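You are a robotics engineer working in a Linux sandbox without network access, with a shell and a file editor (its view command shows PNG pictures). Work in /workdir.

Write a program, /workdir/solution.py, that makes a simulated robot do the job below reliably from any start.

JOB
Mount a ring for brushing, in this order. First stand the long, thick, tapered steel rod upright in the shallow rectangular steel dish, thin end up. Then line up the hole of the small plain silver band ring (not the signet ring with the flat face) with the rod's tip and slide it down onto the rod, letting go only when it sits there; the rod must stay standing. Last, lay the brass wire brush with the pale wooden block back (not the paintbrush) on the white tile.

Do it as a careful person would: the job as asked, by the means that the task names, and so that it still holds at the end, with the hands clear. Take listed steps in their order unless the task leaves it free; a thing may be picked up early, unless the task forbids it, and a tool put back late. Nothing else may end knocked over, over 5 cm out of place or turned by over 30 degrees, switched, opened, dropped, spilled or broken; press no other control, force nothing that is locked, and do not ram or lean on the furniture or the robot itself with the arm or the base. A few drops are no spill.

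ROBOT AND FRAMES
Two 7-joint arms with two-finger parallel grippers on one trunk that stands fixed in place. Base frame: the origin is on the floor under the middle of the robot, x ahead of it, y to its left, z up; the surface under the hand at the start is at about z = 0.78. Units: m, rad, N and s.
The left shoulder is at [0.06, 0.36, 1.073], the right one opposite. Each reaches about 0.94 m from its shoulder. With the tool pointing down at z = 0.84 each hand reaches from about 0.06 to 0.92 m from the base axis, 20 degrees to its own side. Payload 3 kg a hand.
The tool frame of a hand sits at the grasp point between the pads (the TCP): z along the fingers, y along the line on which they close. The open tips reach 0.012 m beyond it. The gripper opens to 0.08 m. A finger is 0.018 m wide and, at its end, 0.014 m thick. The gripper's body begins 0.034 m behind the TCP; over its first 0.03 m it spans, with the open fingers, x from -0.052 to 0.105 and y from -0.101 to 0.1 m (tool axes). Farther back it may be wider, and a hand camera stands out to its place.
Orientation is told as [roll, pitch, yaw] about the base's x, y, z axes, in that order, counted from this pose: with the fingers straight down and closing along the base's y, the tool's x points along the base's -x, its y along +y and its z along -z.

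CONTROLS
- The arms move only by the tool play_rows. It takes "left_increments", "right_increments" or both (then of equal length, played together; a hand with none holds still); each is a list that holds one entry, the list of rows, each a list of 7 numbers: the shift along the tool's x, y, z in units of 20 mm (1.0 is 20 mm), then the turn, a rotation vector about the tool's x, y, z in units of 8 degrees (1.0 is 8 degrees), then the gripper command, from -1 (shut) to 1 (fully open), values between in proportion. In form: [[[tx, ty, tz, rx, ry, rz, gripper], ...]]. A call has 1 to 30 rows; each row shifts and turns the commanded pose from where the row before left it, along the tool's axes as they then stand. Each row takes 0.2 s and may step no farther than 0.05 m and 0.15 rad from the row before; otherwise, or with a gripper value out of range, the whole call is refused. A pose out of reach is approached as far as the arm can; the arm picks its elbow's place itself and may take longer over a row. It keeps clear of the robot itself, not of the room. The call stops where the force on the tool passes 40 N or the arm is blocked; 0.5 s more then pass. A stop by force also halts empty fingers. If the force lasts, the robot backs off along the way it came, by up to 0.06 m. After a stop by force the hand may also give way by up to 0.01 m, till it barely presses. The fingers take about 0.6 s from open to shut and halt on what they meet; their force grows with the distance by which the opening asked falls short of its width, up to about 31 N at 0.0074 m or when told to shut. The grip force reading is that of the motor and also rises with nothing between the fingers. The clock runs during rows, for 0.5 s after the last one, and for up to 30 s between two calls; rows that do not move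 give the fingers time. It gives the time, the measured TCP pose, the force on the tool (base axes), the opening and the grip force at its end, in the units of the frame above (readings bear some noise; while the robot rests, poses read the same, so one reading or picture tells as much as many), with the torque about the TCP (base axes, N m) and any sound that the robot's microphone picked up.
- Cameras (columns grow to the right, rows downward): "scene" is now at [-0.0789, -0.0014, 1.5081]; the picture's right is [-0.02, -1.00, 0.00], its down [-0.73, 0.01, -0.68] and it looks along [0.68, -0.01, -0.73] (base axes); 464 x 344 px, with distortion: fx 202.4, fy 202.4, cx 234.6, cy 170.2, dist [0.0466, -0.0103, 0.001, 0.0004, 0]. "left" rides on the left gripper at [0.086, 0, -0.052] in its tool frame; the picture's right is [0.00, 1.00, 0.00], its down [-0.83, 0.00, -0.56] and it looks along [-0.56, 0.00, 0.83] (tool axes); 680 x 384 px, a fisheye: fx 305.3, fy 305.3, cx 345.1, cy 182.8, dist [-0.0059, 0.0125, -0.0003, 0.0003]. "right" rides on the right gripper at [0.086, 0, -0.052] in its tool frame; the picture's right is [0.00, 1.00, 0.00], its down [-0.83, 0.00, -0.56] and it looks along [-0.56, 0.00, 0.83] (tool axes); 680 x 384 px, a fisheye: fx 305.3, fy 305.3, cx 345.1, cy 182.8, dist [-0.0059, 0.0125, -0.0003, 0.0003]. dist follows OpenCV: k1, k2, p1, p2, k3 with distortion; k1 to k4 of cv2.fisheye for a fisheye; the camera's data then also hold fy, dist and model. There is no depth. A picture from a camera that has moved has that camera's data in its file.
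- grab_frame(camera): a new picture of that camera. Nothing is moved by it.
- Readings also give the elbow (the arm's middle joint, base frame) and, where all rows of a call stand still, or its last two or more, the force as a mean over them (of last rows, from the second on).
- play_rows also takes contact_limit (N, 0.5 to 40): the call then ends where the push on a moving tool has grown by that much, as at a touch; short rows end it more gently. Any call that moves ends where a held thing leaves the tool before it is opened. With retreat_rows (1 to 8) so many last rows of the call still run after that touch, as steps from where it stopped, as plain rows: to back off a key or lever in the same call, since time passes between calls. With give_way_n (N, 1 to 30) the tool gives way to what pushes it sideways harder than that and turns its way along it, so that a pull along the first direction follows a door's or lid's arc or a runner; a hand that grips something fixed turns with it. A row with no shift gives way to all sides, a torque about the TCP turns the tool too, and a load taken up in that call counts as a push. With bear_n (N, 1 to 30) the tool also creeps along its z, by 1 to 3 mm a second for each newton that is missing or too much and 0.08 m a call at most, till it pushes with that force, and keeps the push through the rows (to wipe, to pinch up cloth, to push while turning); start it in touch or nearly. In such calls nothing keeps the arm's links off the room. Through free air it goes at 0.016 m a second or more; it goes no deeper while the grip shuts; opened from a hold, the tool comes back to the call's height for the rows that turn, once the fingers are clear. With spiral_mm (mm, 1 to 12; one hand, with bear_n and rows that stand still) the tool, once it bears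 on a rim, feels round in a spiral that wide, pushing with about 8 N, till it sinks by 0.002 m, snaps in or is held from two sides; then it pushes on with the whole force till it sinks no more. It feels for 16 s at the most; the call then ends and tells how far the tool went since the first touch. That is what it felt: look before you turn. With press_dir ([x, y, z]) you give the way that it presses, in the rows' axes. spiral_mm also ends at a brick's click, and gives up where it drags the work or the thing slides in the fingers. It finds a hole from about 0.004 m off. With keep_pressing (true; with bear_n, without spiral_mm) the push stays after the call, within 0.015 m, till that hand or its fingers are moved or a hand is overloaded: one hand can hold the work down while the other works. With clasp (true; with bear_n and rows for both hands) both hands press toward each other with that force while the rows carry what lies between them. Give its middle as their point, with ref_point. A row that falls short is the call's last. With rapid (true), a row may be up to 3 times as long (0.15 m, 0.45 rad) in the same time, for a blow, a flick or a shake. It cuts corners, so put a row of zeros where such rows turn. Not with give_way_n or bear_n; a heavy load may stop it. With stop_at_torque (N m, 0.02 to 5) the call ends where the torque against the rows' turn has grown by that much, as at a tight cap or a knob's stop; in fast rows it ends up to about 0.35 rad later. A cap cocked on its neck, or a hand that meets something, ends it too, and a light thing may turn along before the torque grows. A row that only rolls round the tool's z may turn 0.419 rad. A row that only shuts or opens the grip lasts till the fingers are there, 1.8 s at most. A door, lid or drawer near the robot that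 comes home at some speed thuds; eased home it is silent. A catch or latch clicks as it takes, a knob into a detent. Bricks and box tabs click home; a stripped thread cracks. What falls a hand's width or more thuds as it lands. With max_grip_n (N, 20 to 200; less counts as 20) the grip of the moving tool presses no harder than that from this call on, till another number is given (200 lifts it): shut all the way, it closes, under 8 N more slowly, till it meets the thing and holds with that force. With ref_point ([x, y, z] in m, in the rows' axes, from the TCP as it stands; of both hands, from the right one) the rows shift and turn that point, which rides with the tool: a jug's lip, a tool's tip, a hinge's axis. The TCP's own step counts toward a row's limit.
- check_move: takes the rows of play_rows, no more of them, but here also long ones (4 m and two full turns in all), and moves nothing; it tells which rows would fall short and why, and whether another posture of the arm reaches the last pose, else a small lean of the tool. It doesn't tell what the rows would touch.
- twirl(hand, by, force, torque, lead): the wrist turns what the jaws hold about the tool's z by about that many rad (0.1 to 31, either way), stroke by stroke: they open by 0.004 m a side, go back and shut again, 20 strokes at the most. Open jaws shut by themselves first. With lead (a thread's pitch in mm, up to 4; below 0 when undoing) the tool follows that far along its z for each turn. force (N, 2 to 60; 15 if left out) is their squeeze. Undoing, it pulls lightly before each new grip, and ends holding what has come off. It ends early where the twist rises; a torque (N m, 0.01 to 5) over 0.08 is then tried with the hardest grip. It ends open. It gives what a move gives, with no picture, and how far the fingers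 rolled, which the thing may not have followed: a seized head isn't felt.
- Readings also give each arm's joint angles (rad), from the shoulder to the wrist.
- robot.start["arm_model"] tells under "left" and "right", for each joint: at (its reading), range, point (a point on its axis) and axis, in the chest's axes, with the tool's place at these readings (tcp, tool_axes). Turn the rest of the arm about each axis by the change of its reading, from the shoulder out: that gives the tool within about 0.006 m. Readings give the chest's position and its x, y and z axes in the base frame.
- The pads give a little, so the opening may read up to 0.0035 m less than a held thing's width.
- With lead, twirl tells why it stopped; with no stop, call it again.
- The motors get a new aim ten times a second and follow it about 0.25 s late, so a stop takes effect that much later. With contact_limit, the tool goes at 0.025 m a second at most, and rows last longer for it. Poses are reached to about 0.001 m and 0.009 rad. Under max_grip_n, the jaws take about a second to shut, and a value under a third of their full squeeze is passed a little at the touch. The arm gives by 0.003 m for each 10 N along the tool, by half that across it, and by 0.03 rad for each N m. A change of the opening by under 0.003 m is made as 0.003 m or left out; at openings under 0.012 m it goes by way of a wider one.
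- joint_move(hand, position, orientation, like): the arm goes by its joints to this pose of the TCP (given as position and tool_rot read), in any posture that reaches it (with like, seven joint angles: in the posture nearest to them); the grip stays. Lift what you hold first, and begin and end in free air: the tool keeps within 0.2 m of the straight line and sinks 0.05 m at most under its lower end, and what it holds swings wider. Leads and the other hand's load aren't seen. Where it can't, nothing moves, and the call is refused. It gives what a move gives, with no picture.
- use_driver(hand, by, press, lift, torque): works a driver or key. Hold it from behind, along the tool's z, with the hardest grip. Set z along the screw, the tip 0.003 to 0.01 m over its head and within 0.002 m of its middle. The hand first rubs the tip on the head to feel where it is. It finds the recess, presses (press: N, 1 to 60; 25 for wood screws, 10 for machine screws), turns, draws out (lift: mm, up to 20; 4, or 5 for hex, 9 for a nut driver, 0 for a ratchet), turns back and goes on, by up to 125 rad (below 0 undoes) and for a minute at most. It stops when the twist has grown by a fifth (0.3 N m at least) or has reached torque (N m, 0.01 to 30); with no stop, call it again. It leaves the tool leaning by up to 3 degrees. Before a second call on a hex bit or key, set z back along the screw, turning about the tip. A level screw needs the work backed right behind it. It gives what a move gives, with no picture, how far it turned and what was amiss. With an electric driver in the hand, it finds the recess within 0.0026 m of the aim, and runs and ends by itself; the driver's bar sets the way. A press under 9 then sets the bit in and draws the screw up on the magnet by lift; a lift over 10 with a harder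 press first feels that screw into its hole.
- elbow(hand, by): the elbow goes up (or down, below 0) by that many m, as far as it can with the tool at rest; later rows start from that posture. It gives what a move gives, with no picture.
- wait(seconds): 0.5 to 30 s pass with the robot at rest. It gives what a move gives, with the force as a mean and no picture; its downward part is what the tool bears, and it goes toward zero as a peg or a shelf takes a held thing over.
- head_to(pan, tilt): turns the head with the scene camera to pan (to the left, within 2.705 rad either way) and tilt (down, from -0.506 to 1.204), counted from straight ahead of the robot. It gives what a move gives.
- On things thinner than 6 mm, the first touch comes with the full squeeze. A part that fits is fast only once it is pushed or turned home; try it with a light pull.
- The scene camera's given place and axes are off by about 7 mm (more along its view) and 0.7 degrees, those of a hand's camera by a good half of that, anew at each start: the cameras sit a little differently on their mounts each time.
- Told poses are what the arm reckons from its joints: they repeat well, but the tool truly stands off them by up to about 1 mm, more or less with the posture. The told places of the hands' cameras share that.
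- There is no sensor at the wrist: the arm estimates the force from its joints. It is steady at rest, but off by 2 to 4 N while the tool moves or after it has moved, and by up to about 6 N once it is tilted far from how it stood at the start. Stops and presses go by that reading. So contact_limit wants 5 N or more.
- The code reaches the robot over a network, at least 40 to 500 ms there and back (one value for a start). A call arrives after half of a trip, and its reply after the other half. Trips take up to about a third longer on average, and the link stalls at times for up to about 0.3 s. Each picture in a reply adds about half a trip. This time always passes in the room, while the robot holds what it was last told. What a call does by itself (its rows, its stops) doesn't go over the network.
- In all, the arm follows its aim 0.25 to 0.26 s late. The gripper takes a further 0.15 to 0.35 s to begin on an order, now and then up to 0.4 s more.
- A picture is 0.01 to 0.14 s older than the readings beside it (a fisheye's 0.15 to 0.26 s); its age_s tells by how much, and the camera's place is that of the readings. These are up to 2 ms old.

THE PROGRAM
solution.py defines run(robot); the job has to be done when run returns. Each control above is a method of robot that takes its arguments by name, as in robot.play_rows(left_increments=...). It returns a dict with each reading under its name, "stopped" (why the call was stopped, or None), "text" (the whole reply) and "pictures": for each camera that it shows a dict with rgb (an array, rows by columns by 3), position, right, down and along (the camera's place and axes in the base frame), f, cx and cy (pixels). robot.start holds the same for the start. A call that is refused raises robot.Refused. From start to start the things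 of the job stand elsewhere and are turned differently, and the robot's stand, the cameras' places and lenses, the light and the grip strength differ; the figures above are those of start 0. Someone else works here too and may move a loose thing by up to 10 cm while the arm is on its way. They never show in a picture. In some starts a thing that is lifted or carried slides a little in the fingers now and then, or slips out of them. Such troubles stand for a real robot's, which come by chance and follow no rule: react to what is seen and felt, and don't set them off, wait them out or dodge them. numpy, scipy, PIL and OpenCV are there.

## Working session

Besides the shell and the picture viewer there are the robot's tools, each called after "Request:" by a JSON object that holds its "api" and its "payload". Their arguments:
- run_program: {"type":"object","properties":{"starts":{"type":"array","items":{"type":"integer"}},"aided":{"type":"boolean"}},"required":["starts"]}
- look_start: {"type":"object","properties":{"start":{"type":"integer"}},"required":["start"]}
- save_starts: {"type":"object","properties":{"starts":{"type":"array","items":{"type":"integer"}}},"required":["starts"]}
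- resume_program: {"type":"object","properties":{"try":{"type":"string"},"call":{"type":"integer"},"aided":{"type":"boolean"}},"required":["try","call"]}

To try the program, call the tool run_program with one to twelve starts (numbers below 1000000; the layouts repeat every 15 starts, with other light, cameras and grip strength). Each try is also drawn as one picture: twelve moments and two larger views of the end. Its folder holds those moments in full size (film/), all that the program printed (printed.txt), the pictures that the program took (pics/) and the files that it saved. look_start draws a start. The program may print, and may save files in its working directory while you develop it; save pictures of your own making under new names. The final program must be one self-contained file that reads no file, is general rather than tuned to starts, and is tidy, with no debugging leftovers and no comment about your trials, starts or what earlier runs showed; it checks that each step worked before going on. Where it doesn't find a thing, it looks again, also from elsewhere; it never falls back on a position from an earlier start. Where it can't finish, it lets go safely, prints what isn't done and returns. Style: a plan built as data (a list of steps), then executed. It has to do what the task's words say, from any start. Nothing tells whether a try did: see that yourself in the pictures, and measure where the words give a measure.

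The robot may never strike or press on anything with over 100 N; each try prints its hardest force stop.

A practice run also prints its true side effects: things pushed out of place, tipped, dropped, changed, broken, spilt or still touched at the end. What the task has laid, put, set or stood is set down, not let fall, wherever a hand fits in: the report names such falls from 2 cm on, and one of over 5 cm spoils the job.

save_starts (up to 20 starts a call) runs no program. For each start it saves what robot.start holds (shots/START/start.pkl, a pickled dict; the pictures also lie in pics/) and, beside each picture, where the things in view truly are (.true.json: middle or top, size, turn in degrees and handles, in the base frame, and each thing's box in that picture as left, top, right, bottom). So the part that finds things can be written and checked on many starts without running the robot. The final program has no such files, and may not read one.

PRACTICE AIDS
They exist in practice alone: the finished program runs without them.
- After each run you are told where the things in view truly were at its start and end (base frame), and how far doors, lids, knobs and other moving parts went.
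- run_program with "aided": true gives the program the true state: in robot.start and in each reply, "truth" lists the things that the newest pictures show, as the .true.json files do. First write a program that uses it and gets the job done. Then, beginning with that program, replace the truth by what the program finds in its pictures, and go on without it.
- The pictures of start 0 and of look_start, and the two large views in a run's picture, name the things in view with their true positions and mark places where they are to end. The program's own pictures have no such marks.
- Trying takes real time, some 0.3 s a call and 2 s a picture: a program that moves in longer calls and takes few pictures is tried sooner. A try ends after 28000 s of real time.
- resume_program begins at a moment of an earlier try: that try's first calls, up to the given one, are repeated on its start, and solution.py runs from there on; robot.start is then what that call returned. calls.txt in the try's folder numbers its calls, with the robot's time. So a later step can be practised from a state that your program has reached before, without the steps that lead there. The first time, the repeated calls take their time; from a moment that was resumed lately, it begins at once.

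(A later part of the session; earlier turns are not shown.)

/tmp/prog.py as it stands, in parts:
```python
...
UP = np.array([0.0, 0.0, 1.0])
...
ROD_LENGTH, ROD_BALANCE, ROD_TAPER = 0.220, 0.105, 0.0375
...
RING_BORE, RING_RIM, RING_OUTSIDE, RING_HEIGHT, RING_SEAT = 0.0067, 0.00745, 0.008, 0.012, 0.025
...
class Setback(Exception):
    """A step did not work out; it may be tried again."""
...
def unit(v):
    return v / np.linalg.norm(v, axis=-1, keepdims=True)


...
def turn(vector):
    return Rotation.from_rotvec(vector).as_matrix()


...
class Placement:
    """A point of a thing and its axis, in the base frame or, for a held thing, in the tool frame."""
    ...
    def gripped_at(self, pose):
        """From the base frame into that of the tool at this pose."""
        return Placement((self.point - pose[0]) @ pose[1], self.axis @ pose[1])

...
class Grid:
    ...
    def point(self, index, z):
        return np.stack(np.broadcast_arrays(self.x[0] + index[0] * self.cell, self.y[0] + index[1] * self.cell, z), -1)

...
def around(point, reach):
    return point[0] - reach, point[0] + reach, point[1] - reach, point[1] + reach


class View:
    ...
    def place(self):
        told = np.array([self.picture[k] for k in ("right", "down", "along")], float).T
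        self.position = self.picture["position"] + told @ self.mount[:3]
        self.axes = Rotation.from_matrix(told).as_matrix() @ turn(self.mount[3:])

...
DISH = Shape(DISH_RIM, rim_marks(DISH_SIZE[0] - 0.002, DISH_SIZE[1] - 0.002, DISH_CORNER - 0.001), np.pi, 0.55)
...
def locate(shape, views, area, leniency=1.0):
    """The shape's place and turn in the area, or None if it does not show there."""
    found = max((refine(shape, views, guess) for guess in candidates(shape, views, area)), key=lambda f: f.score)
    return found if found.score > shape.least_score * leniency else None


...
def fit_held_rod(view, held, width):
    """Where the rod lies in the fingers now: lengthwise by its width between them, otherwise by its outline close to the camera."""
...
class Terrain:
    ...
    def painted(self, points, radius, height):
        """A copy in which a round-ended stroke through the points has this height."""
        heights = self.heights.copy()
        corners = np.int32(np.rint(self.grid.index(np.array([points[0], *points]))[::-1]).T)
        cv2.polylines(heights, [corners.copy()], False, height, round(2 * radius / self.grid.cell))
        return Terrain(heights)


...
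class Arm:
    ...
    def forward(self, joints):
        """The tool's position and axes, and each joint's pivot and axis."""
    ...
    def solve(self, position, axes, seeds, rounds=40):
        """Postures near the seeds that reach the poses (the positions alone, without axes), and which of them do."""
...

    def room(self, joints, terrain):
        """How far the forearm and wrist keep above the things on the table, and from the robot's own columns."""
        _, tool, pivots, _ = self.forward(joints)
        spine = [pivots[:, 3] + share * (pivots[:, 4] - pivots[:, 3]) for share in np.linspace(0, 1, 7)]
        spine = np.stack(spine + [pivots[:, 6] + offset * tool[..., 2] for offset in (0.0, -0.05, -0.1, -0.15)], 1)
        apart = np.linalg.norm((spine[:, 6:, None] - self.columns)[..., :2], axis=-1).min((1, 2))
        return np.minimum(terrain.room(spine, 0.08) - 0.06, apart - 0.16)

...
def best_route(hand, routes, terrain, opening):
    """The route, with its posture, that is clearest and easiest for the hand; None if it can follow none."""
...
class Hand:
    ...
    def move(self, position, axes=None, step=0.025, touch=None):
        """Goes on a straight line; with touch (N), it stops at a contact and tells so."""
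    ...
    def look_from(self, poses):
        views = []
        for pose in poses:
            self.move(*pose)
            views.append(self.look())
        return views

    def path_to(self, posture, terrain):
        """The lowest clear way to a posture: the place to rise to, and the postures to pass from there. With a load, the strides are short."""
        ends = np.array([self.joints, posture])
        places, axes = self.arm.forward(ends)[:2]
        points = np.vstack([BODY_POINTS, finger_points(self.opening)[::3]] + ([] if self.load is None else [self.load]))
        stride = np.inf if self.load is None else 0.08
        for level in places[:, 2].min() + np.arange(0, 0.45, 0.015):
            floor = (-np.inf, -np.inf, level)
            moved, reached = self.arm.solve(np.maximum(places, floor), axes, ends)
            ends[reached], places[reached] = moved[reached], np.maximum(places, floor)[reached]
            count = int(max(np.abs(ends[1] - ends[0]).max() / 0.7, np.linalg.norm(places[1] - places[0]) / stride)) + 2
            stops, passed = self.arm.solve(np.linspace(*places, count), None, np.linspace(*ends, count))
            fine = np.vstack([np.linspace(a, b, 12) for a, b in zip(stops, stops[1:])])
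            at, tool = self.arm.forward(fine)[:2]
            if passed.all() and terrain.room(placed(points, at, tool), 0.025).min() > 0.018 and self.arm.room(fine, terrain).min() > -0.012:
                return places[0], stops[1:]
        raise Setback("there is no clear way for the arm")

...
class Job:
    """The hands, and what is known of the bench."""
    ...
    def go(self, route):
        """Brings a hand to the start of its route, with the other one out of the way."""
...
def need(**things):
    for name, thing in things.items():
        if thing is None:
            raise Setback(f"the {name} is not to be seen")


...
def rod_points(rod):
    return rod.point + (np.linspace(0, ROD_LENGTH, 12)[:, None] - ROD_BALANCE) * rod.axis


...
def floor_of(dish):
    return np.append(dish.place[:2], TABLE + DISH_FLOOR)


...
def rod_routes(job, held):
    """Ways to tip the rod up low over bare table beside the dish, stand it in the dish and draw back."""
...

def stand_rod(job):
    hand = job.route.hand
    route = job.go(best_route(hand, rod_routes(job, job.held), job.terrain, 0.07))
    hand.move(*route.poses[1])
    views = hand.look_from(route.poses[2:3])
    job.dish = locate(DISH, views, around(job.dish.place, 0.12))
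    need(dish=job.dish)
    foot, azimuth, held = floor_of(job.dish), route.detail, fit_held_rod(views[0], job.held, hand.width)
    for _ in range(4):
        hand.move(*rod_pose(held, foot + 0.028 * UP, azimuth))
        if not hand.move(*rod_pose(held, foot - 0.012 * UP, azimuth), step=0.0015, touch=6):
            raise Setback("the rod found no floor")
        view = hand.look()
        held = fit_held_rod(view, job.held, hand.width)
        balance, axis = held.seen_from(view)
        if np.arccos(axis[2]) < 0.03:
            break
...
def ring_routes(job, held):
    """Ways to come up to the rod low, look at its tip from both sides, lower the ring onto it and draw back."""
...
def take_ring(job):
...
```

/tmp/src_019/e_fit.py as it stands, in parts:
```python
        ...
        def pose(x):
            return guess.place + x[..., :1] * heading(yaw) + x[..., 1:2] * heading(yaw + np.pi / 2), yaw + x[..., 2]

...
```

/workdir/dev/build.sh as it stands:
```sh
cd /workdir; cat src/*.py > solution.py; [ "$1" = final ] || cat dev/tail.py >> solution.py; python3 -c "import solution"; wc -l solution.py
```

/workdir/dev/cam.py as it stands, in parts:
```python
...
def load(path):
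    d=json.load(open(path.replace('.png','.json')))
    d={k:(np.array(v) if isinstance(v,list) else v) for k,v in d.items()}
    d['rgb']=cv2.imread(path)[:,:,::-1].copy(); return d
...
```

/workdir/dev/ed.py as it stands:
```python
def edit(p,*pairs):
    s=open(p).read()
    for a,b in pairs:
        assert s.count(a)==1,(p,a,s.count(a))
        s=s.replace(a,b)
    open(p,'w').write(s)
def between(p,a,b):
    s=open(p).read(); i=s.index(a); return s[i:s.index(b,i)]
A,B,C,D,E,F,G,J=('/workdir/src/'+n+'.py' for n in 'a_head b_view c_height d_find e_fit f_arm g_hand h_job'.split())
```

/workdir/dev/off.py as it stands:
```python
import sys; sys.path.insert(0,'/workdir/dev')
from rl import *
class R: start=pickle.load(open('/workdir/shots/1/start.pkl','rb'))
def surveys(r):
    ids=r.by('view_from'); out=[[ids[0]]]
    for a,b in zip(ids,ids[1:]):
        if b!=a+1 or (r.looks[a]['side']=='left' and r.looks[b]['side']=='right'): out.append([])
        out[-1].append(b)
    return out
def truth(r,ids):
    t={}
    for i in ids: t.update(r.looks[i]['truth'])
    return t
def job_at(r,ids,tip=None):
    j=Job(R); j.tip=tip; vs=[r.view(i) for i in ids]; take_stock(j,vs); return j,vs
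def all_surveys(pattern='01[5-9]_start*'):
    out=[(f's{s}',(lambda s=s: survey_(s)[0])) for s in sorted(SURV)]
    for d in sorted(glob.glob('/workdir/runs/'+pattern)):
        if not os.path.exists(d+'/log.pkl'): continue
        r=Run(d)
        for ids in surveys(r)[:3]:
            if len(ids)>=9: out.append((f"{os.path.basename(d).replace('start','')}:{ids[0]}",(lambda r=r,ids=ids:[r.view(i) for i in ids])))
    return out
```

```bash
cd /workdir; cat src/d_find.py src/e_fit.py
```

```text
# ---------------------------------------------------------------- finding things on the table

def cues(views, grid, z):
    """Maps of what the views show at the level z: thin bright lines, bright and yellow patches, strong colour, blackness, edge directions."""
    mm = 0.001 / grid.cell
    total = np.zeros((8,) + grid.shape, np.float32)
    for view in views:
        colour, weight = view.top_view(grid, z, 0.8)
        if weight.max() < 0.02:
            continue
        grey, red, yellow = cv2.split(blur(tints(colour), 0.5 * mm))
        along_x, along_y = np.gradient(blur(grey, 0.5 * mm), 1 / mm)
        energy = along_x ** 2 + along_y ** 2 + 0.04 ** 2
        hue = cv2.magnitude(*(blur(tint, 2 * mm) - float(bare) for tint, bare in zip((red, yellow), view.table_tints[1:])))
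        total += weight * np.array([
            np.tanh((grey - blur(grey, 2 * mm)) / 0.06), np.tanh((grey - blur(grey, 6 * mm)) / 0.12), np.tanh((yellow - blur(yellow, 6 * mm)) / 0.04),
            np.clip(hue / 0.15 - 0.5, 0, 1), np.clip((view.table_tints[0] - grey) / 0.3 - 1, 0, 1),
            (along_x ** 2 - along_y ** 2) / energy, 2 * along_x * along_y / energy, np.ones_like(grey)])
    maps = total[:7] / (total[7] + 0.002)
    return [*maps[:5], maps[5] + 1j * maps[6]]


LINE, BRIGHT, YELLOW, COLOUR, BLACK, EDGE, RAISED = range(7)


def outline(length, width, corner, grow=0.0):
    """Points, as complex numbers, evenly along a rounded rectangle, and their outward normals."""
    normals = np.exp(1j * np.linspace(0, 2 * np.pi, 65)[:-1] + 0.05j)
    points = np.sign(normals.real) * (length / 2 - corner) + 1j * np.sign(normals.imag) * (width / 2 - corner) + (corner + grow) * normals
    points, normals = np.append(points, points[0]), np.append(normals, normals[0])
    way = np.append(0, np.cumsum(np.abs(np.diff(points))))
    stops = np.arange(0, way[-1], 0.001)
    return np.interp(stops, way, points), np.interp(stops, way, normals)


@dataclass
class Shape:
    """How a thing looks from above: the height of its outline, and groups of (cue, points, weights)."""
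    height: float
    marks: list
    symmetry: float
    least_score: float
    section: tuple = None

    @property
    def reach(self):
        return max(np.abs(points).max() for _, points, _ in self.marks)

    def turned(self, yaw):
        for cue, points, weights in self.marks:
            yield cue, points * np.exp(1j * yaw), weights * np.exp(-2j * yaw * (cue == EDGE)) * np.full(len(points), 1 / len(points))


def rim_marks(length, width, corner):
    return [(LINE, outline(length, width, corner, grow)[0], weight) for grow, weight in ((0, 0.7), (-0.003, -0.35), (0.003, -0.35))]


def patch_marks(cue, points, normals):
    return [(EDGE, points, 0.5 * np.conj(normals) ** 2), (cue, points - 0.003 * normals, 0.3), (cue, points + 0.003 * normals, -0.3)]


def rod_marks(free):
    """The rod lies along x, with its thin end ahead, its point of balance at the origin and bare table at these distances beside it."""
    along = np.arange(0.001, ROD_LENGTH, 0.002)
    radius, axis = np.interp(along, *ROD_PROFILE), along - ROD_BALANCE + 0j

    def sides(grow):
        return np.append(axis + 1j * (radius + grow), axis - 1j * (radius + grow))

    beyond = np.append(axis[:8] - 0.022, axis[-8:] + 0.022)
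    return [(EDGE, sides(-0.002), -0.6), (EDGE, sides(0.006), 0.5), (COLOUR, axis, -1.0), (BLACK, sides(0.025), -1.2),
            (RAISED, axis, 0.7), (RAISED, beyond, -0.15)] + [(RAISED, sides(distance), -0.5) for distance in free]


def tipped_brush_marks():
    """The brush lies on its side, with its pale back toward +y and its brass bristles toward -y."""
    points, normals = outline(0.078, 0.011, 0.002)
    row, beyond = np.linspace(-0.03, 0.03, 20), np.outer((-1, 1), np.linspace(0.046, 0.058, 6)).ravel()
    return patch_marks(BRIGHT, points + 0.0125j, normals) + [(BRIGHT, beyond + 0.0125j, -0.3), (COLOUR, np.append(row, row - 0.01j), 0.5),
                                                             (COLOUR, np.concatenate([row - 0.028j, row + 0.028j, beyond, beyond - 0.01j]), -0.5)]


ROD = Shape(0.0098, rod_marks((0.012, 0.025, 0.04)), np.pi, 0.44)
PROPPED_ROD = Shape(0.02, rod_marks((0.012,)), np.pi, 0.42)
DISH = Shape(DISH_RIM, rim_marks(DISH_SIZE[0] - 0.002, DISH_SIZE[1] - 0.002, DISH_CORNER - 0.001), np.pi, 0.55)
RING = Shape(RING_HEIGHT, rim_marks(2 * RING_RIM, 2 * RING_RIM, RING_RIM), 0.01, 0.72)
BRUSHES = [Shape(section[1] + lift, marks, symmetry, least_score, section) for lift in (0.0, 0.007) for section, marks, symmetry, least_score in (
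    (BRUSH_SECTION, patch_marks(BRIGHT, *outline(0.078, 0.022, 0.003)), np.pi, 0.7), (BRUSH_SECTION[::-1], tipped_brush_marks(), 2 * np.pi, 0.92))]
BRUSHES_ON_TILE = [Shape(section[1] + TILE_HEIGHT, patch_marks(YELLOW, *outline(0.078, section[0], 0.003)), np.pi, 0.3, section)
                   for section in (BRUSH_SECTION, BRUSH_SECTION[::-1])]


@dataclass
class Found:
    place: np.ndarray
    yaw: float
    score: float
    shape: Shape = None


def candidates(shape, views, area, terrain=None, count=3):
    """The likeliest places and turns for a shape with its middle in the area, roughly."""
    z, pad = TABLE + shape.height, shape.reach + 0.012
    grid = Grid(np.add(area, (-pad, pad, -pad, pad)), 0.001)
    shrink = 1 if shape.reach < 0.02 else 2
    maps = cues(views, grid, z)
    if terrain:
        maps.append(np.interp(terrain.height(grid.point(np.indices(grid.shape), z)), [0.005, 0.009, 2.6 * shape.height, 3.2 * shape.height], [0, 1, 1, 0]))
    maps = [ndimage.gaussian_filter(m, 0.6 * shrink)[::shrink, ::shrink] for m in maps]
    cell = grid.cell * shrink
    half = int(pad / cell)
    size = [cv2.getOptimalDFTSize(n) for n in maps[0].shape]
    spectra = {cue: np.conj(fft.fft2(np.conj(maps[cue]), size)) for cue, _, _ in shape.marks}
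    best, best_yaw = -9, 0
    for yaw in np.arange(0, shape.symmetry, 0.005 / shape.reach):
        kernels = {cue: np.zeros(size, np.complex64) for cue in spectra}
        for cue, points, weights in shape.turned(yaw):
            np.add.at(kernels[cue], (np.rint(points.real / cell).astype(int), np.rint(points.imag / cell).astype(int)), weights)
        score = fft.fft2(sum(spectra[cue] * fft.fft2(kernels[cue]) for cue in spectra)).real / np.prod(size)
        score = score[half:maps[0].shape[0] - half, half:maps[0].shape[1] - half]
        best, best_yaw = np.maximum(best, score), np.where(score > best, yaw, best_yaw)
    peaks = sorted(map(tuple, np.argwhere(best == ndimage.maximum_filter(best, int(max(0.015, shape.reach) / cell)))), key=lambda p: -best[p])
    return [Found(grid.point((np.array(peak) + half) * shrink, z), best_yaw[peak], best[peak]) for peak in peaks[:count]]


def refine(shape, views, guess):
    grid = Grid(around(guess.place, shape.reach + 0.015), 0.0005)
    maps = cues(views, grid, guess.place[2])

    def score(x):
        total = 0
        for cue, points, weights in shape.turned(x[:, 2:]):
            index = grid.index(np.stack([points.real + x[:, :1], points.imag + x[:, 1:2]], -1))
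            total = total + (ndimage.map_coordinates(maps[cue], index, order=1) * weights).real.sum(1)
        return total

    best, value = search(score, np.append(guess.place[:2], guess.yaw), [0.003, 0.003, 0.005 / shape.reach], 8, 80)
    return Found(np.append(best[:2], guess.place[2]), best[2], value, shape)


def locate(shape, views, area, leniency=1.0):
    """The shape's place and turn in the area, or None if it does not show there."""
    found = max((refine(shape, views, guess) for guess in candidates(shape, views, area)), key=lambda f: f.score)
    return found if found.score > shape.least_score * leniency else None


def locate_any(shapes, views, area):
    """The best match among the shapes that a thing may have."""
    return max(filter(None, (locate(shape, views, area) for shape in shapes)), key=lambda found: found.score / found.shape.least_score, default=None)


def find_tile(views, dish):
    """The tile is the large white patch that is not the dish. Its outline is kept for later looks."""
    grid = Grid(WORK_AREA, 0.001)
    total, weights = 0, 0
    for view in views:
        colour, weight = view.top_view(grid, TABLE + TILE_HEIGHT, 0.8)
        light, red, yellow = cv2.split(tints(colour) - view.table_tints)
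        total, weights = total + weight * ((light > 0.3) & (np.abs(red) < 0.12) & (yellow < 0.08)), weights + weight
    white = np.uint8(total > 0.5 * weights + 0.05)
    if dish:
        cv2.circle(white, np.int32(grid.index(dish.place))[::-1].tolist(), 65, 0, -1)
    patches, _ = cv2.findContours(cv2.morphologyEx(white, cv2.MORPH_OPEN, np.ones((7, 7))), cv2.RETR_EXTERNAL, cv2.CHAIN_APPROX_NONE)
    hulls = [cv2.convexHull(p) for p in patches if 3000 < cv2.contourArea(p) < 15000 and cv2.contourArea(p) > 0.6 * cv2.contourArea(cv2.convexHull(p))]
    if not hulls:
        return None
    hull = max(hulls, key=cv2.contourArea)
    moments = cv2.moments(hull)
    place = grid.point((moments["m01"] / moments["m00"], moments["m10"] / moments["m00"]), TABLE + TILE_HEIGHT)
    corners = grid.point(cv2.boxPoints(cv2.minAreaRect(hull))[:, ::-1].T, 0)
    yaw = bearing(max(corners[1] - corners[0], corners[2] - corners[1], key=np.linalg.norm))
    corners = (grid.point(cv2.approxPolyDP(hull, 2, True)[:, 0, ::-1].T, 0) - place)[:, :2] @ [1, 1j] * np.exp(-1j * yaw)
    points, normals = [], []
    for a, b in zip(corners, np.roll(corners, 1)):
        normal = 1j * (b - a) / abs(b - a)
        points += list(np.linspace(a, b, int(abs(b - a) / 0.002) + 1))
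        normals += [normal * np.sign((a / normal).real)] * (len(points) - len(normals))
    return Found(place, yaw, 1.0, Shape(TILE_HEIGHT, patch_marks(BRIGHT, np.array(points), np.array(normals)), 2 * np.pi, 0.6))


# ---------------------------------------------------------------- measuring the rod and the ring in space

def dot(a, b):
    return (a * b).sum(-1, keepdims=True)


def brightness_across(view, points, outward, offsets):
    """The picture's brightness some pixels outward from each point of an outline, and which points are in sight."""
    pixels = view.project(points)
    normal = unit(view.project(points + 2e-4 * outward) - pixels)
    values = [cv2.remap(view.smooth, np.float32(pixels + offset * normal), None, cv2.INTER_LINEAR) for offset in offsets]
    return np.array(values), cv2.remap(view.clear, np.float32(pixels), None, cv2.INTER_LINEAR)


def outline_strength(view, points, outward, run, scale):
    """For each run of points along an outline: how surely a body ends there, and how much of the run is in sight."""
    values, seen = brightness_across(view, points, outward, scale * np.array([-1.0, 1.0, 3.0, 5.0]))
    runs = (len(points), -1, run)
    steps = ((values[1::2] - values[::2]) * seen).reshape(2, *runs).mean(-1)
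    sure = steps ** 2 / (steps ** 2 + 0.12 ** 2)
    return sure[0] - 0.5 * sure[1], seen.reshape(runs).mean(-1)


def rod_outline(view, base, axis, span):
    """The two sides and the two ends of the rod as a view sees them, for many guesses of its base and axis."""
    base, axis = base[:, None], axis[:, None]
    along = np.linspace(*span, 56)[:, None]
    radius = np.interp(along, *ROD_PROFILE)
    sight = base - view.position
    away = sight - axis * dot(sight, axis)
    sine = np.minimum(radius / np.linalg.norm(away, axis=-1, keepdims=True), 0.9)
    away = unit(away)
    side = np.cross(axis, away)
    outward = [way * side * np.sqrt(1 - sine ** 2) - away * sine for way in (1, -1)]
    points = [base + along * axis + radius * out for out in outward]
    arc = np.linspace(-0.9, 0.9, 8)[:, None]
    for end, way in ((0.0, -1), (ROD_LENGTH, 1)):
        radial = side * np.sin(arc) - away * np.cos(arc) * np.sign(way * (dot(sight, axis) + end))
        points.append(base + end * axis + np.interp(end, *ROD_PROFILE) * radial)
        outward.append(radial + way * axis * np.cos(arc))
    return np.concatenate(points, 1), np.concatenate(outward, 1)


def rod_score(views, base, axis, span=(0.0, ROD_LENGTH), scale=1.0):
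    """How well the rod's outline fits the views, for many guesses of its base and axis."""
    shares = np.append(np.ones(28), np.repeat([2.0 * (span[0] == 0), 2.0 * (span[1] == ROD_LENGTH)], 2))
    total, weights = 0.0, 0.0
    for view in views:
        strength, seen = outline_strength(view, *rod_outline(view, base, axis, span), 4, scale)
        total, weights = total + (strength * seen) @ shares, weights + seen.mean(0) @ shares
    return total / (weights + 2.0)


def fit_lying_rod(views, guess, spread):
    """Fits the rod's outline near a guess. The spread is how far that may be off lengthwise, sideways, in height, in slope and in turn."""
    ways = frame(UP, guess.axis).T

    def moved(x):
        rod = guess.moved(x[..., :3] @ ways, x[..., 3:] @ ways[1:])
        resting = TABLE + (ROD_PROFILE[1] - np.subtract(ROD_PROFILE[0], ROD_BALANCE) * rod.axis[..., 2:]).max(-1)
        rod.point[..., 2] = np.maximum(rod.point[..., 2], resting)
        return rod

    def score(x):
        rod = moved(x)
        return rod_score(views, rod.point - ROD_BALANCE * rod.axis, rod.axis)

    best, value = search(score, np.zeros(5), spread)
    return moved(best), value


def find_lying_rod(views, terrain):
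    """The rod's point of balance and its axis, toward the thin end. It lies flat on the table or, failing that, propped on something."""
    for shape, spread in ((ROD, [0.02, 0.004, 0, 0, 0.05]), (PROPPED_ROD, [0.03, 0.006, 0.02, 0.18, 0.06])):
        fits = []
        for guess in candidates(shape, views, WORK_AREA, terrain, 2):
            near = sorted(views, key=lambda view: np.linalg.norm(view.position - guess.place))[:8]
            for way in (1, -1):
                flat = Placement(np.append(guess.place[:2], TABLE + ROD.height), unit(way * heading(guess.yaw) - ROD_TAPER * UP))
                rod, score = fit_lying_rod(near, flat, spread)
                fits.append(((guess.score + score) / 2, rod))
        score, rod = max(fits, key=lambda fit: fit[0])
        if score > shape.least_score:
            return rod
    return None


def fit_held_rod(view, held, width):
    """Where the rod lies in the fingers now: lengthwise by its width between them, otherwise by its outline close to the camera."""
    along, across = (ROD_GRIP_WIDTH - width) / (2 * ROD_TAPER), np.cross(held.axis, (0, 1, 0))
    between_pads = Placement(held.point + (ROD_GRIP_DEPTH * UP - held.point) @ held.axis * held.axis, held.axis)

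    def guess(x):
        rod = between_pads.moved(x[..., :1] * across + x[..., 1:2] * (0, 1, 0), x[..., 2:3] * (0, 1, 0) + x[..., 3:] * across)
        return Placement(rod.point - along * rod.axis, rod.axis)

    def score(x):
        point, axis = guess(x).seen_from(view)
        doubt = 0.01 * ((x / [0.003, 0.001, 0.3, 0.02]) ** 2).sum(1) + 0.04 * np.tanh((x[:, 2] / 0.04) ** 2)
        return rod_score([view], point - ROD_BALANCE * axis, axis, (ROD_BALANCE + along, min(ROD_BALANCE + along + 0.085, ROD_LENGTH)), 1.5) - doubt

    best, value = search(score, np.zeros(4), [0.004, 0.001, 0.25, 0.02], 18, 400)
    if value < 0.25:
        raise Setback("the rod does not show in the fingers")
    return guess(best)


def radials(view, centre, axis):
    """Directions round the axis, from the side that faces the view and back to it."""
    sight = view.position - centre
    near = unit(sight - axis * dot(sight, axis))[:, None]
    angles = np.linspace(0, 2 * np.pi, 48, endpoint=False)[:, None]
    return near * np.cos(angles) + np.cross(axis[:, None], near) * np.sin(angles)


def fit_standing_rod(views, tip, spread, span=(0.0, ROD_LENGTH)):
    """Where the tip of the upright rod is, and how well the rod's outline fits."""
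    def outline_fit(x):
        return rod_score(views, x - ROD_LENGTH * UP, np.tile(UP, (len(x), 1)), span)

    def score(x):
        total = outline_fit(x)
        for view in views:
            radial = radials(view, x, UP[None])
            (face, beyond), seen = brightness_across(view, x[:, None] + ROD_PROFILE[1][-1] * radial, radial, (-1.0, 1.0))
            total += (np.tanh((face - beyond) / 0.4) * seen).mean(1) / len(views)
        return total

    best = search(score, tip, [spread, spread, 0.002], 14)[0]
    return best, outline_fit(best[None])[0]


def find_standing_rod(views, near):
    """The tip of the rod, if it stands within a hand's breadth of the place."""
    grid = Grid(around(near, 0.06), 0.004)
    bases = grid.point(np.indices(grid.shape).reshape(2, -1), TABLE + DISH_FLOOR)
    base = bases[rod_score(views, bases, np.tile(UP, (len(bases), 1)), scale=2.0).argmax()]
    tip, score = fit_standing_rod(views, base + ROD_LENGTH * UP, 0.004)
    return tip if score > 0.45 else None


def rim_brightness(view, centre, axis):
    """For many guesses of the ring's middle and axis: how clearly the near half of its upper rim shows as a bright line."""
    top, radial = (centre + axis * RING_HEIGHT / 2)[:, None], radials(view, centre, axis)[:, range(-14, 15)]
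    inside, rim, outside = (view.sample(top + radial * radius, view.smooth)[0] for radius in RING_RIM + np.array([-0.001, 0, 0.001]))
    return (np.tanh((rim - inside) / 0.3) + np.tanh((rim - outside) / 0.3)).mean(1) / 2


def ring_score(view, centre, axis):
    """How well the ring fits: its upper rim, and the edges where its metal stands out from what is behind."""
    total, radial = 0.4 * rim_brightness(view, centre, axis), radials(view, centre, axis)
    for weight, level, radius, way, arc in ((0.5, 0.5, RING_BORE, 1, range(-7, 8)), (0.6, 0.5, RING_OUTSIDE, -1, range(14, 35)),
                                            (0.3, -0.5, RING_BORE, 1, range(17, 32)), (0.2, -0.5, RING_OUTSIDE, -1, range(-8, 9))):
        points = (centre + axis * level * RING_HEIGHT)[:, None] + radius * radial[:, arc]
        (behind, metal), _ = brightness_across(view, points, way * radial[:, arc], (-1.5, 1.5))
        total += weight * np.tanh((metal - behind) / 0.4).mean(1)
    return total


def fit_held_ring(views, held, play):
    """Where the ring lies in the fingers now. It counts as tilted, or as shifted along its axis within the play, only on good evidence."""
    def guess(x):
        return held.moved(x[..., :3], x[..., 3:] * (0, 1, 0))

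    def score(x):
        slide = x[:, :3] @ held.axis
        doubt = 0.05 * np.tanh((slide / 0.002) ** 2) + 0.1 * (slide / play) ** 4 + 0.08 * np.tanh((x[:, 3] / 0.05) ** 2)
        return sum(ring_score(view, *guess(x).seen_from(view)) for view in views) / len(views) - doubt

    best, value = max((search(score, np.zeros(4), [0.006, 0.002, 0.006, tilt], 18, 400) for tilt in (0.02, 0.4)), key=lambda fit: fit[1])
    if value < 0.45:
        raise Setback("the ring does not show in the fingers")
    return guess(best)


def ring_on_rod(views, tip):
    """How clearly the ring's rim shows at its seat on the rod."""
    centres = tip - np.arange(RING_SEAT - 0.003, RING_SEAT + 0.003, 0.0004)[:, None] * UP
    return np.mean([rim_brightness(view, centres, UP[None]) for view in views], 0).max()
```

```bash
cd /workdir; for d in runs/01[2-9]* runs/02*; do [ -f $d/log.txt ] && grep -E "^Could not|^Not done" $d/log.txt | grep -v "practice" | cut -c1-110 | uniq -c | head -5 | sed "s|^|$(basename $d) |"; done | grep -v "^01[2-4]"
```

```text
016_start33       1 Could not slide the ring onto the rod: the ring is not to be seen
016_start33       1 Could not slide the ring onto the rod: it found no way there; nothing moved
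016_start35       1 Could not stand the rod in the dish: the thing slipped out of the fingers
016_start35       2 Could not slide the ring onto the rod: the fingers met something on the way down
016_start36       1 Could not slide the ring onto the rod: the ring is not to be seen
016_start40       2 Could not stand the rod in the dish: the place is out of reach or too cramped
016_start40       1 Could not slide the ring onto the rod: the ring is not to be seen
016_start40       1 Could not slide the ring onto the rod: the ring did not slide down to its seat
016_start40       1 Could not lay the brush on the tile: the thing slipped out of the fingers
016_start40       2 Could not slide the ring onto the rod: the ring is not to be seen
016_start41       7 Could not stand the rod in the dish: the rod is no longer where it was
016_start41       1 Not done: stand the rod in the dish; slide the ring onto the rod; lay the brush on the tile
017_start38       1 Could not stand the rod in the dish: the thing slipped out of the fingers
017_start38       1 Could not lay the brush on the tile: the thing slipped out of the fingers
019_start48       2 Could not stand the rod in the dish: the thing slipped out of the fingers
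019_start48       3 Could not stand the rod in the dish: the place is out of reach or too cramped
019_start48       1 Not done: stand the rod in the dish; slide the ring onto the rod
019_start49       1 Could not stand the rod in the dish: the thing slipped out of the fingers
019_start49       2 Could not slide the ring onto the rod: the ring is not to be seen
019_start49       1 Not done: slide the ring onto the rod
019_start50       3 Could not slide the ring onto the rod: the ring is not to be seen
019_start50       1 Not done: slide the ring onto the rod
019_start51       1 Could not stand the rod in the dish: the thing slipped out of the fingers
019_start51       2 Could not slide the ring onto the rod: the ring is not to be seen
019_start51       1 Not done: slide the ring onto the rod
020_start49       1 Could not stand the rod in the dish: the thing slipped out of the fingers
020_start49       1 Could not slide the ring onto the rod: there is no clear way for the arm
020_start50       1 Could not slide the ring onto the rod: the ring is not to be seen
020_start50       1 Could not slide the ring onto the rod: the hand fell short of its aim
020_start51       1 Could not slide the ring onto the rod: the ring is not to be seen
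021_start52       1 Could not stand the rod in the dish: the thing slipped out of the fingers
021_start53       5 Could not stand the rod in the dish: the rod is not to be seen
021_start53       1 Not done: stand the rod in the dish
021_start54       5 Could not stand the rod in the dish: the rod is not to be seen
021_start54       1 Not done: stand the rod in the dish
021_start55       3 Could not stand the rod in the dish: the rod is not to be seen
021_start55       1 Not done: stand the rod in the dish
022_start56       1 Could not stand the rod in the dish: stopped in row 14 (right hand): the arm was blocked; the commanded pose i
022_start56       2 Could not slide the ring onto the rod: the ring is not to be seen
022_start56       1 Not done: slide the ring onto the rod
022_start57       4 Could not slide the ring onto the rod: the ring is not to be seen
022_start57       1 Not done: slide the ring onto the rod
022_start58       1 Could not stand the rod in the dish: stopped in row 8 (right hand): the arm was blocked (forearm on something 
022_start58       4 Could not stand the rod in the dish: the place is out of reach or too cramped
022_start58       1 Not done: stand the rod in the dish
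022_start58       1 Not done: slide the ring onto the rod
022_start59       1 Could not stand the rod in the dish: the thing slipped out of the fingers
022_start59       4 Could not slide the ring onto the rod: the ring is not to be seen
022_start59       1 Not done: slide the ring onto the rod
```

```bash
cd /workdir; cat dev/t_path.py dev/t_plan.py; cat dev/rl.py dev/verdict.py; grep -c "slipped" runs/01[2-4]*/log.txt 2>/dev/null | grep -v ":0"
```

```text
from off import *
r=Run('020_start49'); ids=surveys(r)[1]; j,vs=job_at(r,ids)
j.terrain=j.terrain.painted(rod_points(j.rod),0.024,0.0).painted([j.ring.place],0.013,0.0); j.tip=np.array([0.659,-0.367,1.004])
pickle.dump((j.terrain.heights,j.ring.place),open('/tmp/t49.pkl','wb'))
h=j.hands[0]; arm=h.arm; terrain=j.obstacles
pose=ring_grip(j.ring,np.radians(30),0.78)
q,ok=arm.solve(pose[0]+0.025*UP,pose[1],[[1.63,0.13,-0.32,2.54,-1.8,0.5,-0.67]]); print(q,ok,arm.room(q,terrain),arm.columns)
ends=np.array([q[0],[0.9,0.31,-0.69,2.49,-1.48,0.51,-0.62]]); places,axes=arm.forward(ends)[:2]
points=np.vstack([BODY_POINTS,finger_points(0)[::3]])
for level in places[:,2].min()+np.arange(0,0.45,0.03):
    floor=(-np.inf,-np.inf,level)
    moved,reached=arm.solve(np.maximum(places,floor),axes,ends); ends[reached],places[reached]=moved[reached],np.maximum(places,floor)[reached]
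    count=int(max(np.abs(ends[1]-ends[0]).max()/0.7,np.linalg.norm(places[1]-places[0])/0.08))+2
    stops,passed=arm.solve(np.linspace(*places,count),None,np.linspace(*ends,count))
    fine=np.vstack([np.linspace(a,b,12) for a,b in zip(stops,stops[1:])]); at,tool=arm.forward(fine)[:2]
    print('%.3f'%level,reached,passed.all(),'%.3f'%terrain.room(placed(points,at,tool),0.025).min(),arm.room(stops,terrain).round(3))
from off import *
import prog
class Stop(Exception): pass
def fmt(x): return 'None' if x is None else '%s m%.2f d%s q%s'%(x.hand.side,x.merit,np.round(x.detail,3),x.posture.round(1))
part=int(sys.argv[1]); pat=sys.argv[2] if len(sys.argv)>2 else ''
for k,(name,get) in enumerate(all_surveys()):
    if k%2!=part or pat not in name: continue
    f=f'/tmp/stock_{name}.pkl'; j=Job(R)
    if os.path.exists(f): j.__dict__.update(pickle.load(open(f,'rb')))
    else:
        take_stock(j,get()); pickle.dump({a:getattr(j,a) for a in 'terrain dish rod ring tile tile_shape brush'.split()},open(f,'wb'))
    if j.rod is None or j.dish is None: print(name,'no rod'); continue
    def go(route): j.route=route; raise Stop
    j.go=go; t=time.time()
    try: take_rod(j)
    except Stop: pass
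    t=time.time()-t; r=j.route; g=None
    if r:
        g=best_route(r.hand,rod_routes(j,j.rod.gripped_at(rod_grip(j.rod,*r.detail))),j.terrain,0.07)
    print(name,j.rod.point.round(3),'%.0f %.2f'%(np.degrees(bearing(j.rod.axis)),j.rod.axis[2]),'dish',j.dish.place[:2].round(2),'%.0fs'%t,fmt(r),'|',g and 'm%.2f az%.0f at%s'%(g.merit,np.degrees(g.detail),g.poses[3][0][:2].round(2)),flush=True)
    if j.ring:
        j.tip=floor_of(j.dish)+ROD_LENGTH*UP; t=time.time()
        try: take_ring(j)
        except Stop: pass
        t=time.time()-t; r=j.route
        g=r and best_route(r.hand,ring_routes(j,Placement(j.ring.place-RING_HEIGHT/2*UP,UP).gripped_at(ring_grip(j.ring,0.0,r.detail))),j.terrain,0.05)
        print('      ring','%.0fs'%t,fmt(r),'|',g and 'm%.2f az%.0f at%s'%(g.merit,np.degrees(g.detail),g.poses[0][0].round(2)),flush=True)
import sys; sys.path.insert(0,'/workdir/dev')
from lib import *
import os
np.set_printoptions(precision=4,suppress=True,linewidth=200)
class Run:
    def __init__(s,d):
        s.d=d if d.startswith('/') else '/workdir/runs/'+d
        s.L=pickle.load(open(s.d+'/log.pkl','rb')); s.looks=s.L['looks']; s.calls=s.L['calls']
        s.files={}
        for f in glob.glob(s.d+'/pics/*_left.json')+glob.glob(s.d+'/pics/*_right.json'):
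            s.files.setdefault(tuple(np.round(json.load(open(f))['position'],4)),[]).append(f[:-4]+'png')
    def file(s,n):
        key=tuple(np.round(s.looks[n]['pic']['position'],4))
        fs=sorted(s.files[key],key=lambda f:int(os.path.basename(f).split('_')[0]))
        k=sum(tuple(np.round(l['pic']['position'],4))==key for l in s.looks[:n])
        return fs[min(k,len(fs)-1)]
    def bgr(s,n): return cv2.imread(s.file(n))
    def view(s,n):
        l=s.looks[n]; p=dict(l['pic']); p['rgb']=s.bgr(n)[:,:,::-1]
        return View(p,l['mount'],l['tool'],l['width'])
    def by(s,who): return [i for i,l in enumerate(s.looks) if l['who']==who]
if __name__=='__main__':
    out,cols,scale=sys.argv[1],int(sys.argv[2]),float(sys.argv[3]); ims=[]
    for a in sys.argv[4:]:
        d,ns=a.split(':'); r=Run(d)
        for n in ns.split(','):
            im=cv2.resize(r.bgr(int(n)),None,fx=scale,fy=scale,interpolation=cv2.INTER_AREA); cv2.putText(im,n,(3,14),0,0.5,(0,255,255),1); ims.append(im)
    cv2.imwrite(out,tile_(ims,cols))
from off import *
import re
for d in sorted(glob.glob(f'/workdir/runs/{sys.argv[1]}_start*')):
    r=Run(d); t=truth(r,range(len(r.looks))); L=open(d+'/log.txt').read()
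    print(os.path.basename(d),{k:(t[k]['centre'],t[k].get('tilt')) for k in ('rod','ring','brush') if k in t},
      'ALIGN',re.findall(r'ALIGN \[(.*?)\] tilt (\d+)',L),'on_rod',re.findall(r'ring_on_rod  -> (\S+)',L),'rodfits',len(re.findall('fit_held_rod',L)),'stand',re.findall(r'fit_standing_rod.*\], (\S+)\)',L))
    for l in L.splitlines():
        if l.startswith('Could') or l.startswith('Not') or 'Error' in l or 'REFUSED' in l: print('    ',l[:160])
```

```bash
cd /workdir; rm -rf /tmp/src_022; cp -r src /tmp/src_022; cat > /tmp/e.py <<'E'
import sys; sys.path.insert(0,'/workdir/dev')
from ed import *
edit(G,('''With a load, the strides are short."""''','''A load is kept level, in short strides."""'''),
('''            stops, passed = self.arm.solve(np.linspace(*places, count), None, np.linspace(*ends, count))
''','''            stops, passed = self.arm.solve(np.linspace(*places, count), None, np.linspace(*ends, count))
            if self.load is not None:
                stops = self.arm.levelled(stops)
'''))
edit(F,('''    def room(self, joints, terrain):
        """How far the forearm''','''    def levelled(self, joints):
        """A row of postures in which, as far as can be, the tool leans no more than it does at the two ends."""
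        at, tool = self.forward(joints)[:2]
        upright = np.einsum("nij,nj->ni", tool, unit(np.linspace(UP @ tool[0], UP @ tool[-1], len(joints))))
        moved, reached = self.solve(at, turn(np.cross(upright, UP)) @ tool, joints)
        return np.where((reached & (np.abs(moved - joints).max(1) < 0.7))[:, None], moved, joints)

    def room(self, joints, terrain):
        """How far the forearm'''))
edit(J,('''    hand = job.route.hand
    route = job.go(best_route(hand, rod_routes(job, job.held), job.terrain, 0.07))
    hand.move(*route.poses[1])
    views = hand.look_from(route.poses[2:3])
    job.dish = locate(DISH, views, around(job.dish.place, 0.12))
    need(dish=job.dish)
    foot, azimuth, held = floor_of(job.dish), route.detail, fit_held_rod(views[0], job.held, hand.width)
''','''    hand, held = job.route.hand, tip_up_rod(job)
    foot, azimuth = floor_of(job.dish), job.route.detail
'''),
('''def stand_rod(job):
''','''def tip_up_rod(job):
    """Tips the rod up beside the dish and tells how it lies in the fingers. If either has moved, the way is planned anew."""
    hand = job.route.hand
    for _ in range(3):
        route = job.go(best_route(hand, rod_routes(job, job.held), job.terrain, 0.07))
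        hand.move(*route.poses[1])
        views, expected = hand.look_from(route.poses[2:3]), job.dish.place
        job.dish = locate(DISH, views, around(expected, 0.12))
        need(dish=job.dish)
        held = fit_held_rod(views[0], job.held, hand.width)
        if held.axis @ job.held.axis > np.cos(0.12) and np.linalg.norm(job.dish.place - expected) < 0.02:
            return held
        hand.move(*route.poses[1])
        job.held = held
    raise Setback("the rod keeps turning in the fingers")


def stand_rod(job):
'''))
E
python3 /tmp/e.py; sh dev/build.sh; cat dev/py; cat dev/lib.py | head -30; ls /tmp/stock_* | wc -l
```

```text
1494 solution.py
#!/bin/sh
cd /workdir; PYTHONPATH=/workdir/dev:$PYTHONPATH exec python3 "$@"
import glob,pickle,json,sys,time,numpy as np,cv2
_src=''.join(open(f).read() for f in sorted(glob.glob('/workdir/src/*.py')))
open('/tmp/prog.py','w').write(_src); sys.path.insert(0,'/tmp')
import prog; from prog import *
SURV={int(f.split('start')[1].split('/')[0]):f for f in glob.glob('/workdir/runs/01[12]_start*/survey.pkl')}
def survey_(s,cal=True):
    pics,tr=pickle.load(open(SURV[s],'rb'))
    m={'left':np.zeros(6),'right':np.zeros(6)}
    if cal:
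        try: m=pickle.load(open(f'/tmp/cal{s}.pkl','rb'))
        except FileNotFoundError:
            calibrate([View(p,m[c],t,0.08) for c,p,t in pics]); pickle.dump(m,open(f'/tmp/cal{s}.pkl','wb'))
    return [View(p,m[c],t,0.08) for c,p,t in pics],tr,m
def rgb8(col): return np.clip(np.exp(col)-12,0,255).astype(np.uint8)[:,:,::-1].copy()
def tile_(ims,cols):
    H=max(a.shape[0] for a in ims); W=max(a.shape[1] for a in ims)
    ims=[cv2.copyMakeBorder(a if a.ndim==3 else cv2.cvtColor(a,8),0,H-a.shape[0]+2,0,W-a.shape[1]+2,0) for a in ims]
    while len(ims)%cols: ims.append(np.zeros_like(ims[0]))
    return np.vstack([np.hstack(ims[i:i+cols]) for i in range(0,len(ims),cols)])
def heights(s):
    try: return np.load(f'/tmp/H{s}.npy')
    except FileNotFoundError:
        H=measure_heights(survey_(s)[0],Grid(WORK_AREA,0.002)); np.save(f'/tmp/H{s}.npy',H); return H
def hcol(H): return cv2.applyColorMap((np.sqrt(np.clip(H,0,0.2)/0.2)*255).astype(np.uint8),cv2.COLORMAP_TURBO)[::-1,::-1]
46
```

```bash
cd /workdir; cat > /tmp/e.py <<'E'
import sys; sys.path.insert(0,'/workdir/dev')
from ed import *
edit(J,('''        if held.axis @ job.held.axis > np.cos(0.12) and np.linalg.norm(job.dish.place - expected) < 0.02:
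            return held
        hand.move(*route.poses[1])
        job.held = held
''','''        if held.axis @ job.held.axis < np.cos(0.12):
            job.held, hand.load = held, rod_points(held)
        elif np.linalg.norm(job.dish.place - expected) < 0.02:
            return held
'''))
E
python3 /tmp/e.py; cat > dev/t_level.py <<'E'
from off import *
import prog
class Stop(Exception): pass
part=int(sys.argv[1])
for k,f in enumerate(sorted(glob.glob('/tmp/stock_s*.pkl'))):
    if k%2!=part: continue
    j=Job(R); j.__dict__.update(pickle.load(open(f,'rb')))
    if not(j.ring and j.dish and j.rod): continue
    def go(route): j.route=route; raise Stop
    j.go=go; j.terrain=j.terrain.painted(rod_points(j.rod),0.024,0.0)
    j.tip=floor_of(j.dish)+ROD_LENGTH*UP
    try: take_ring(j)
    except Stop: pass
    r=j.route; h=r.hand; pose=r.poses[1]
    held=Placement(j.ring.place-RING_HEIGHT/2*UP,UP).gripped_at(pose)
    q,ok=h.arm.solve(pose[0]+0.025*UP,pose[1],[r.posture]); h.joints=q[0]; h.opening=0; h.load=held.point[None]-0.006*held.axis
    g=best_route(h,ring_routes(j,held),j.terrain,0.05)
    out=[]
    for lev in (0,1):
        if not lev: h.arm.levelled=lambda s:s
        else: del h.arm.levelled
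        try: start,stops=h.path_to(g.posture,j.obstacles)
        except Setback: out.append('NO WAY'); continue
        q0=h.arm.solve(start,pose[1],[h.joints])[0]; st=np.vstack([q0,stops])
        fine=np.vstack([np.linspace(a,b,12) for a,b in zip(st,st[1:])]); at,tool=h.arm.forward(fine)[:2]
        out.append('n%d z%.3f tilt %.2f dq %.2f'%(len(stops),at[:,2].max(),np.arccos(np.clip((tool@held.axis)[:,2],-1,1)).max(),np.abs(np.diff(st,axis=0)).max()))
    print(f[11:-4],h.side,j.ring.place[:2].round(2),g.poses[0][0].round(2),out,flush=True)
E
(dev/py dev/t_level.py 0 > /tmp/o0 2>&1 &) ; sleep 2; dev/py dev/t_level.py 1 > /tmp/o1 2>&1; sleep 8; cat /tmp/o0 /tmp/o1
```

```text
s15 right [0.4  0.16] [ 0.57 -0.06  0.84] ['n4 z0.867 tilt 0.02 dq 0.10', 'n4 z0.867 tilt 0.00 dq 0.10']
s17 right [0.47 0.06] [ 0.55 -0.06  0.84] ['n2 z0.867 tilt 0.01 dq 0.12', 'n2 z0.867 tilt 0.00 dq 0.12']
s19 right [0.21 0.09] [ 0.56 -0.28  0.84] ['n7 z0.845 tilt 0.62 dq 0.47', 'n7 z0.854 tilt 0.05 dq 0.77']
s21 right [0.49 0.1 ] [ 0.56 -0.18  0.84] ['n4 z0.867 tilt 0.04 dq 0.13', 'n4 z0.867 tilt 0.00 dq 0.14']
s23 right [0.23 0.22] [ 0.56 -0.21  0.84] ['n7 z0.852 tilt 0.12 dq 0.11', 'n7 z0.852 tilt 0.00 dq 0.12']
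s25 left [0.49 0.09] [ 0.54 -0.12  0.84] ['n3 z0.867 tilt 0.04 dq 0.26', 'n3 z0.867 tilt 0.01 dq 0.30']
s29 right [0.26 0.27] [ 0.5  -0.15  0.84] ['n7 z0.867 tilt 0.37 dq 0.28', 'n7 z0.867 tilt 0.02 dq 0.31']
s16 right [0.32 0.09] [ 0.54 -0.22  0.84] ['n5 z0.852 tilt 0.06 dq 0.17', 'n5 z0.852 tilt 0.00 dq 0.20']
s18 right [0.27 0.25] [ 0.55 -0.16  0.84] ['n7 z0.867 tilt 0.66 dq 0.37', 'n7 z0.869 tilt 0.66 dq 0.66']
s20 left [0.48 0.17] [ 0.54 -0.2   0.84] ['n5 z0.942 tilt 0.06 dq 0.23', 'n5 z0.942 tilt 0.00 dq 0.22']
s22 right [ 0.39 -0.13] [ 0.48 -0.18  0.84] ['n4 z0.852 tilt 0.48 dq 0.65', 'n4 z0.915 tilt 0.06 dq 0.62']
s24 right [ 0.37 -0.16] [ 0.53 -0.21  0.84] ['n3 z0.845 tilt 0.13 dq 0.39', 'n3 z0.845 tilt 0.01 dq 0.41']
s26 left [0.33 0.23] [ 0.54 -0.07  0.84] ['n5 z0.943 tilt 0.27 dq 0.33', 'n5 z0.957 tilt 0.02 dq 0.38']
```

```bash
cd /workdir; sh dev/build.sh
```

```text
1494 solution.py
```

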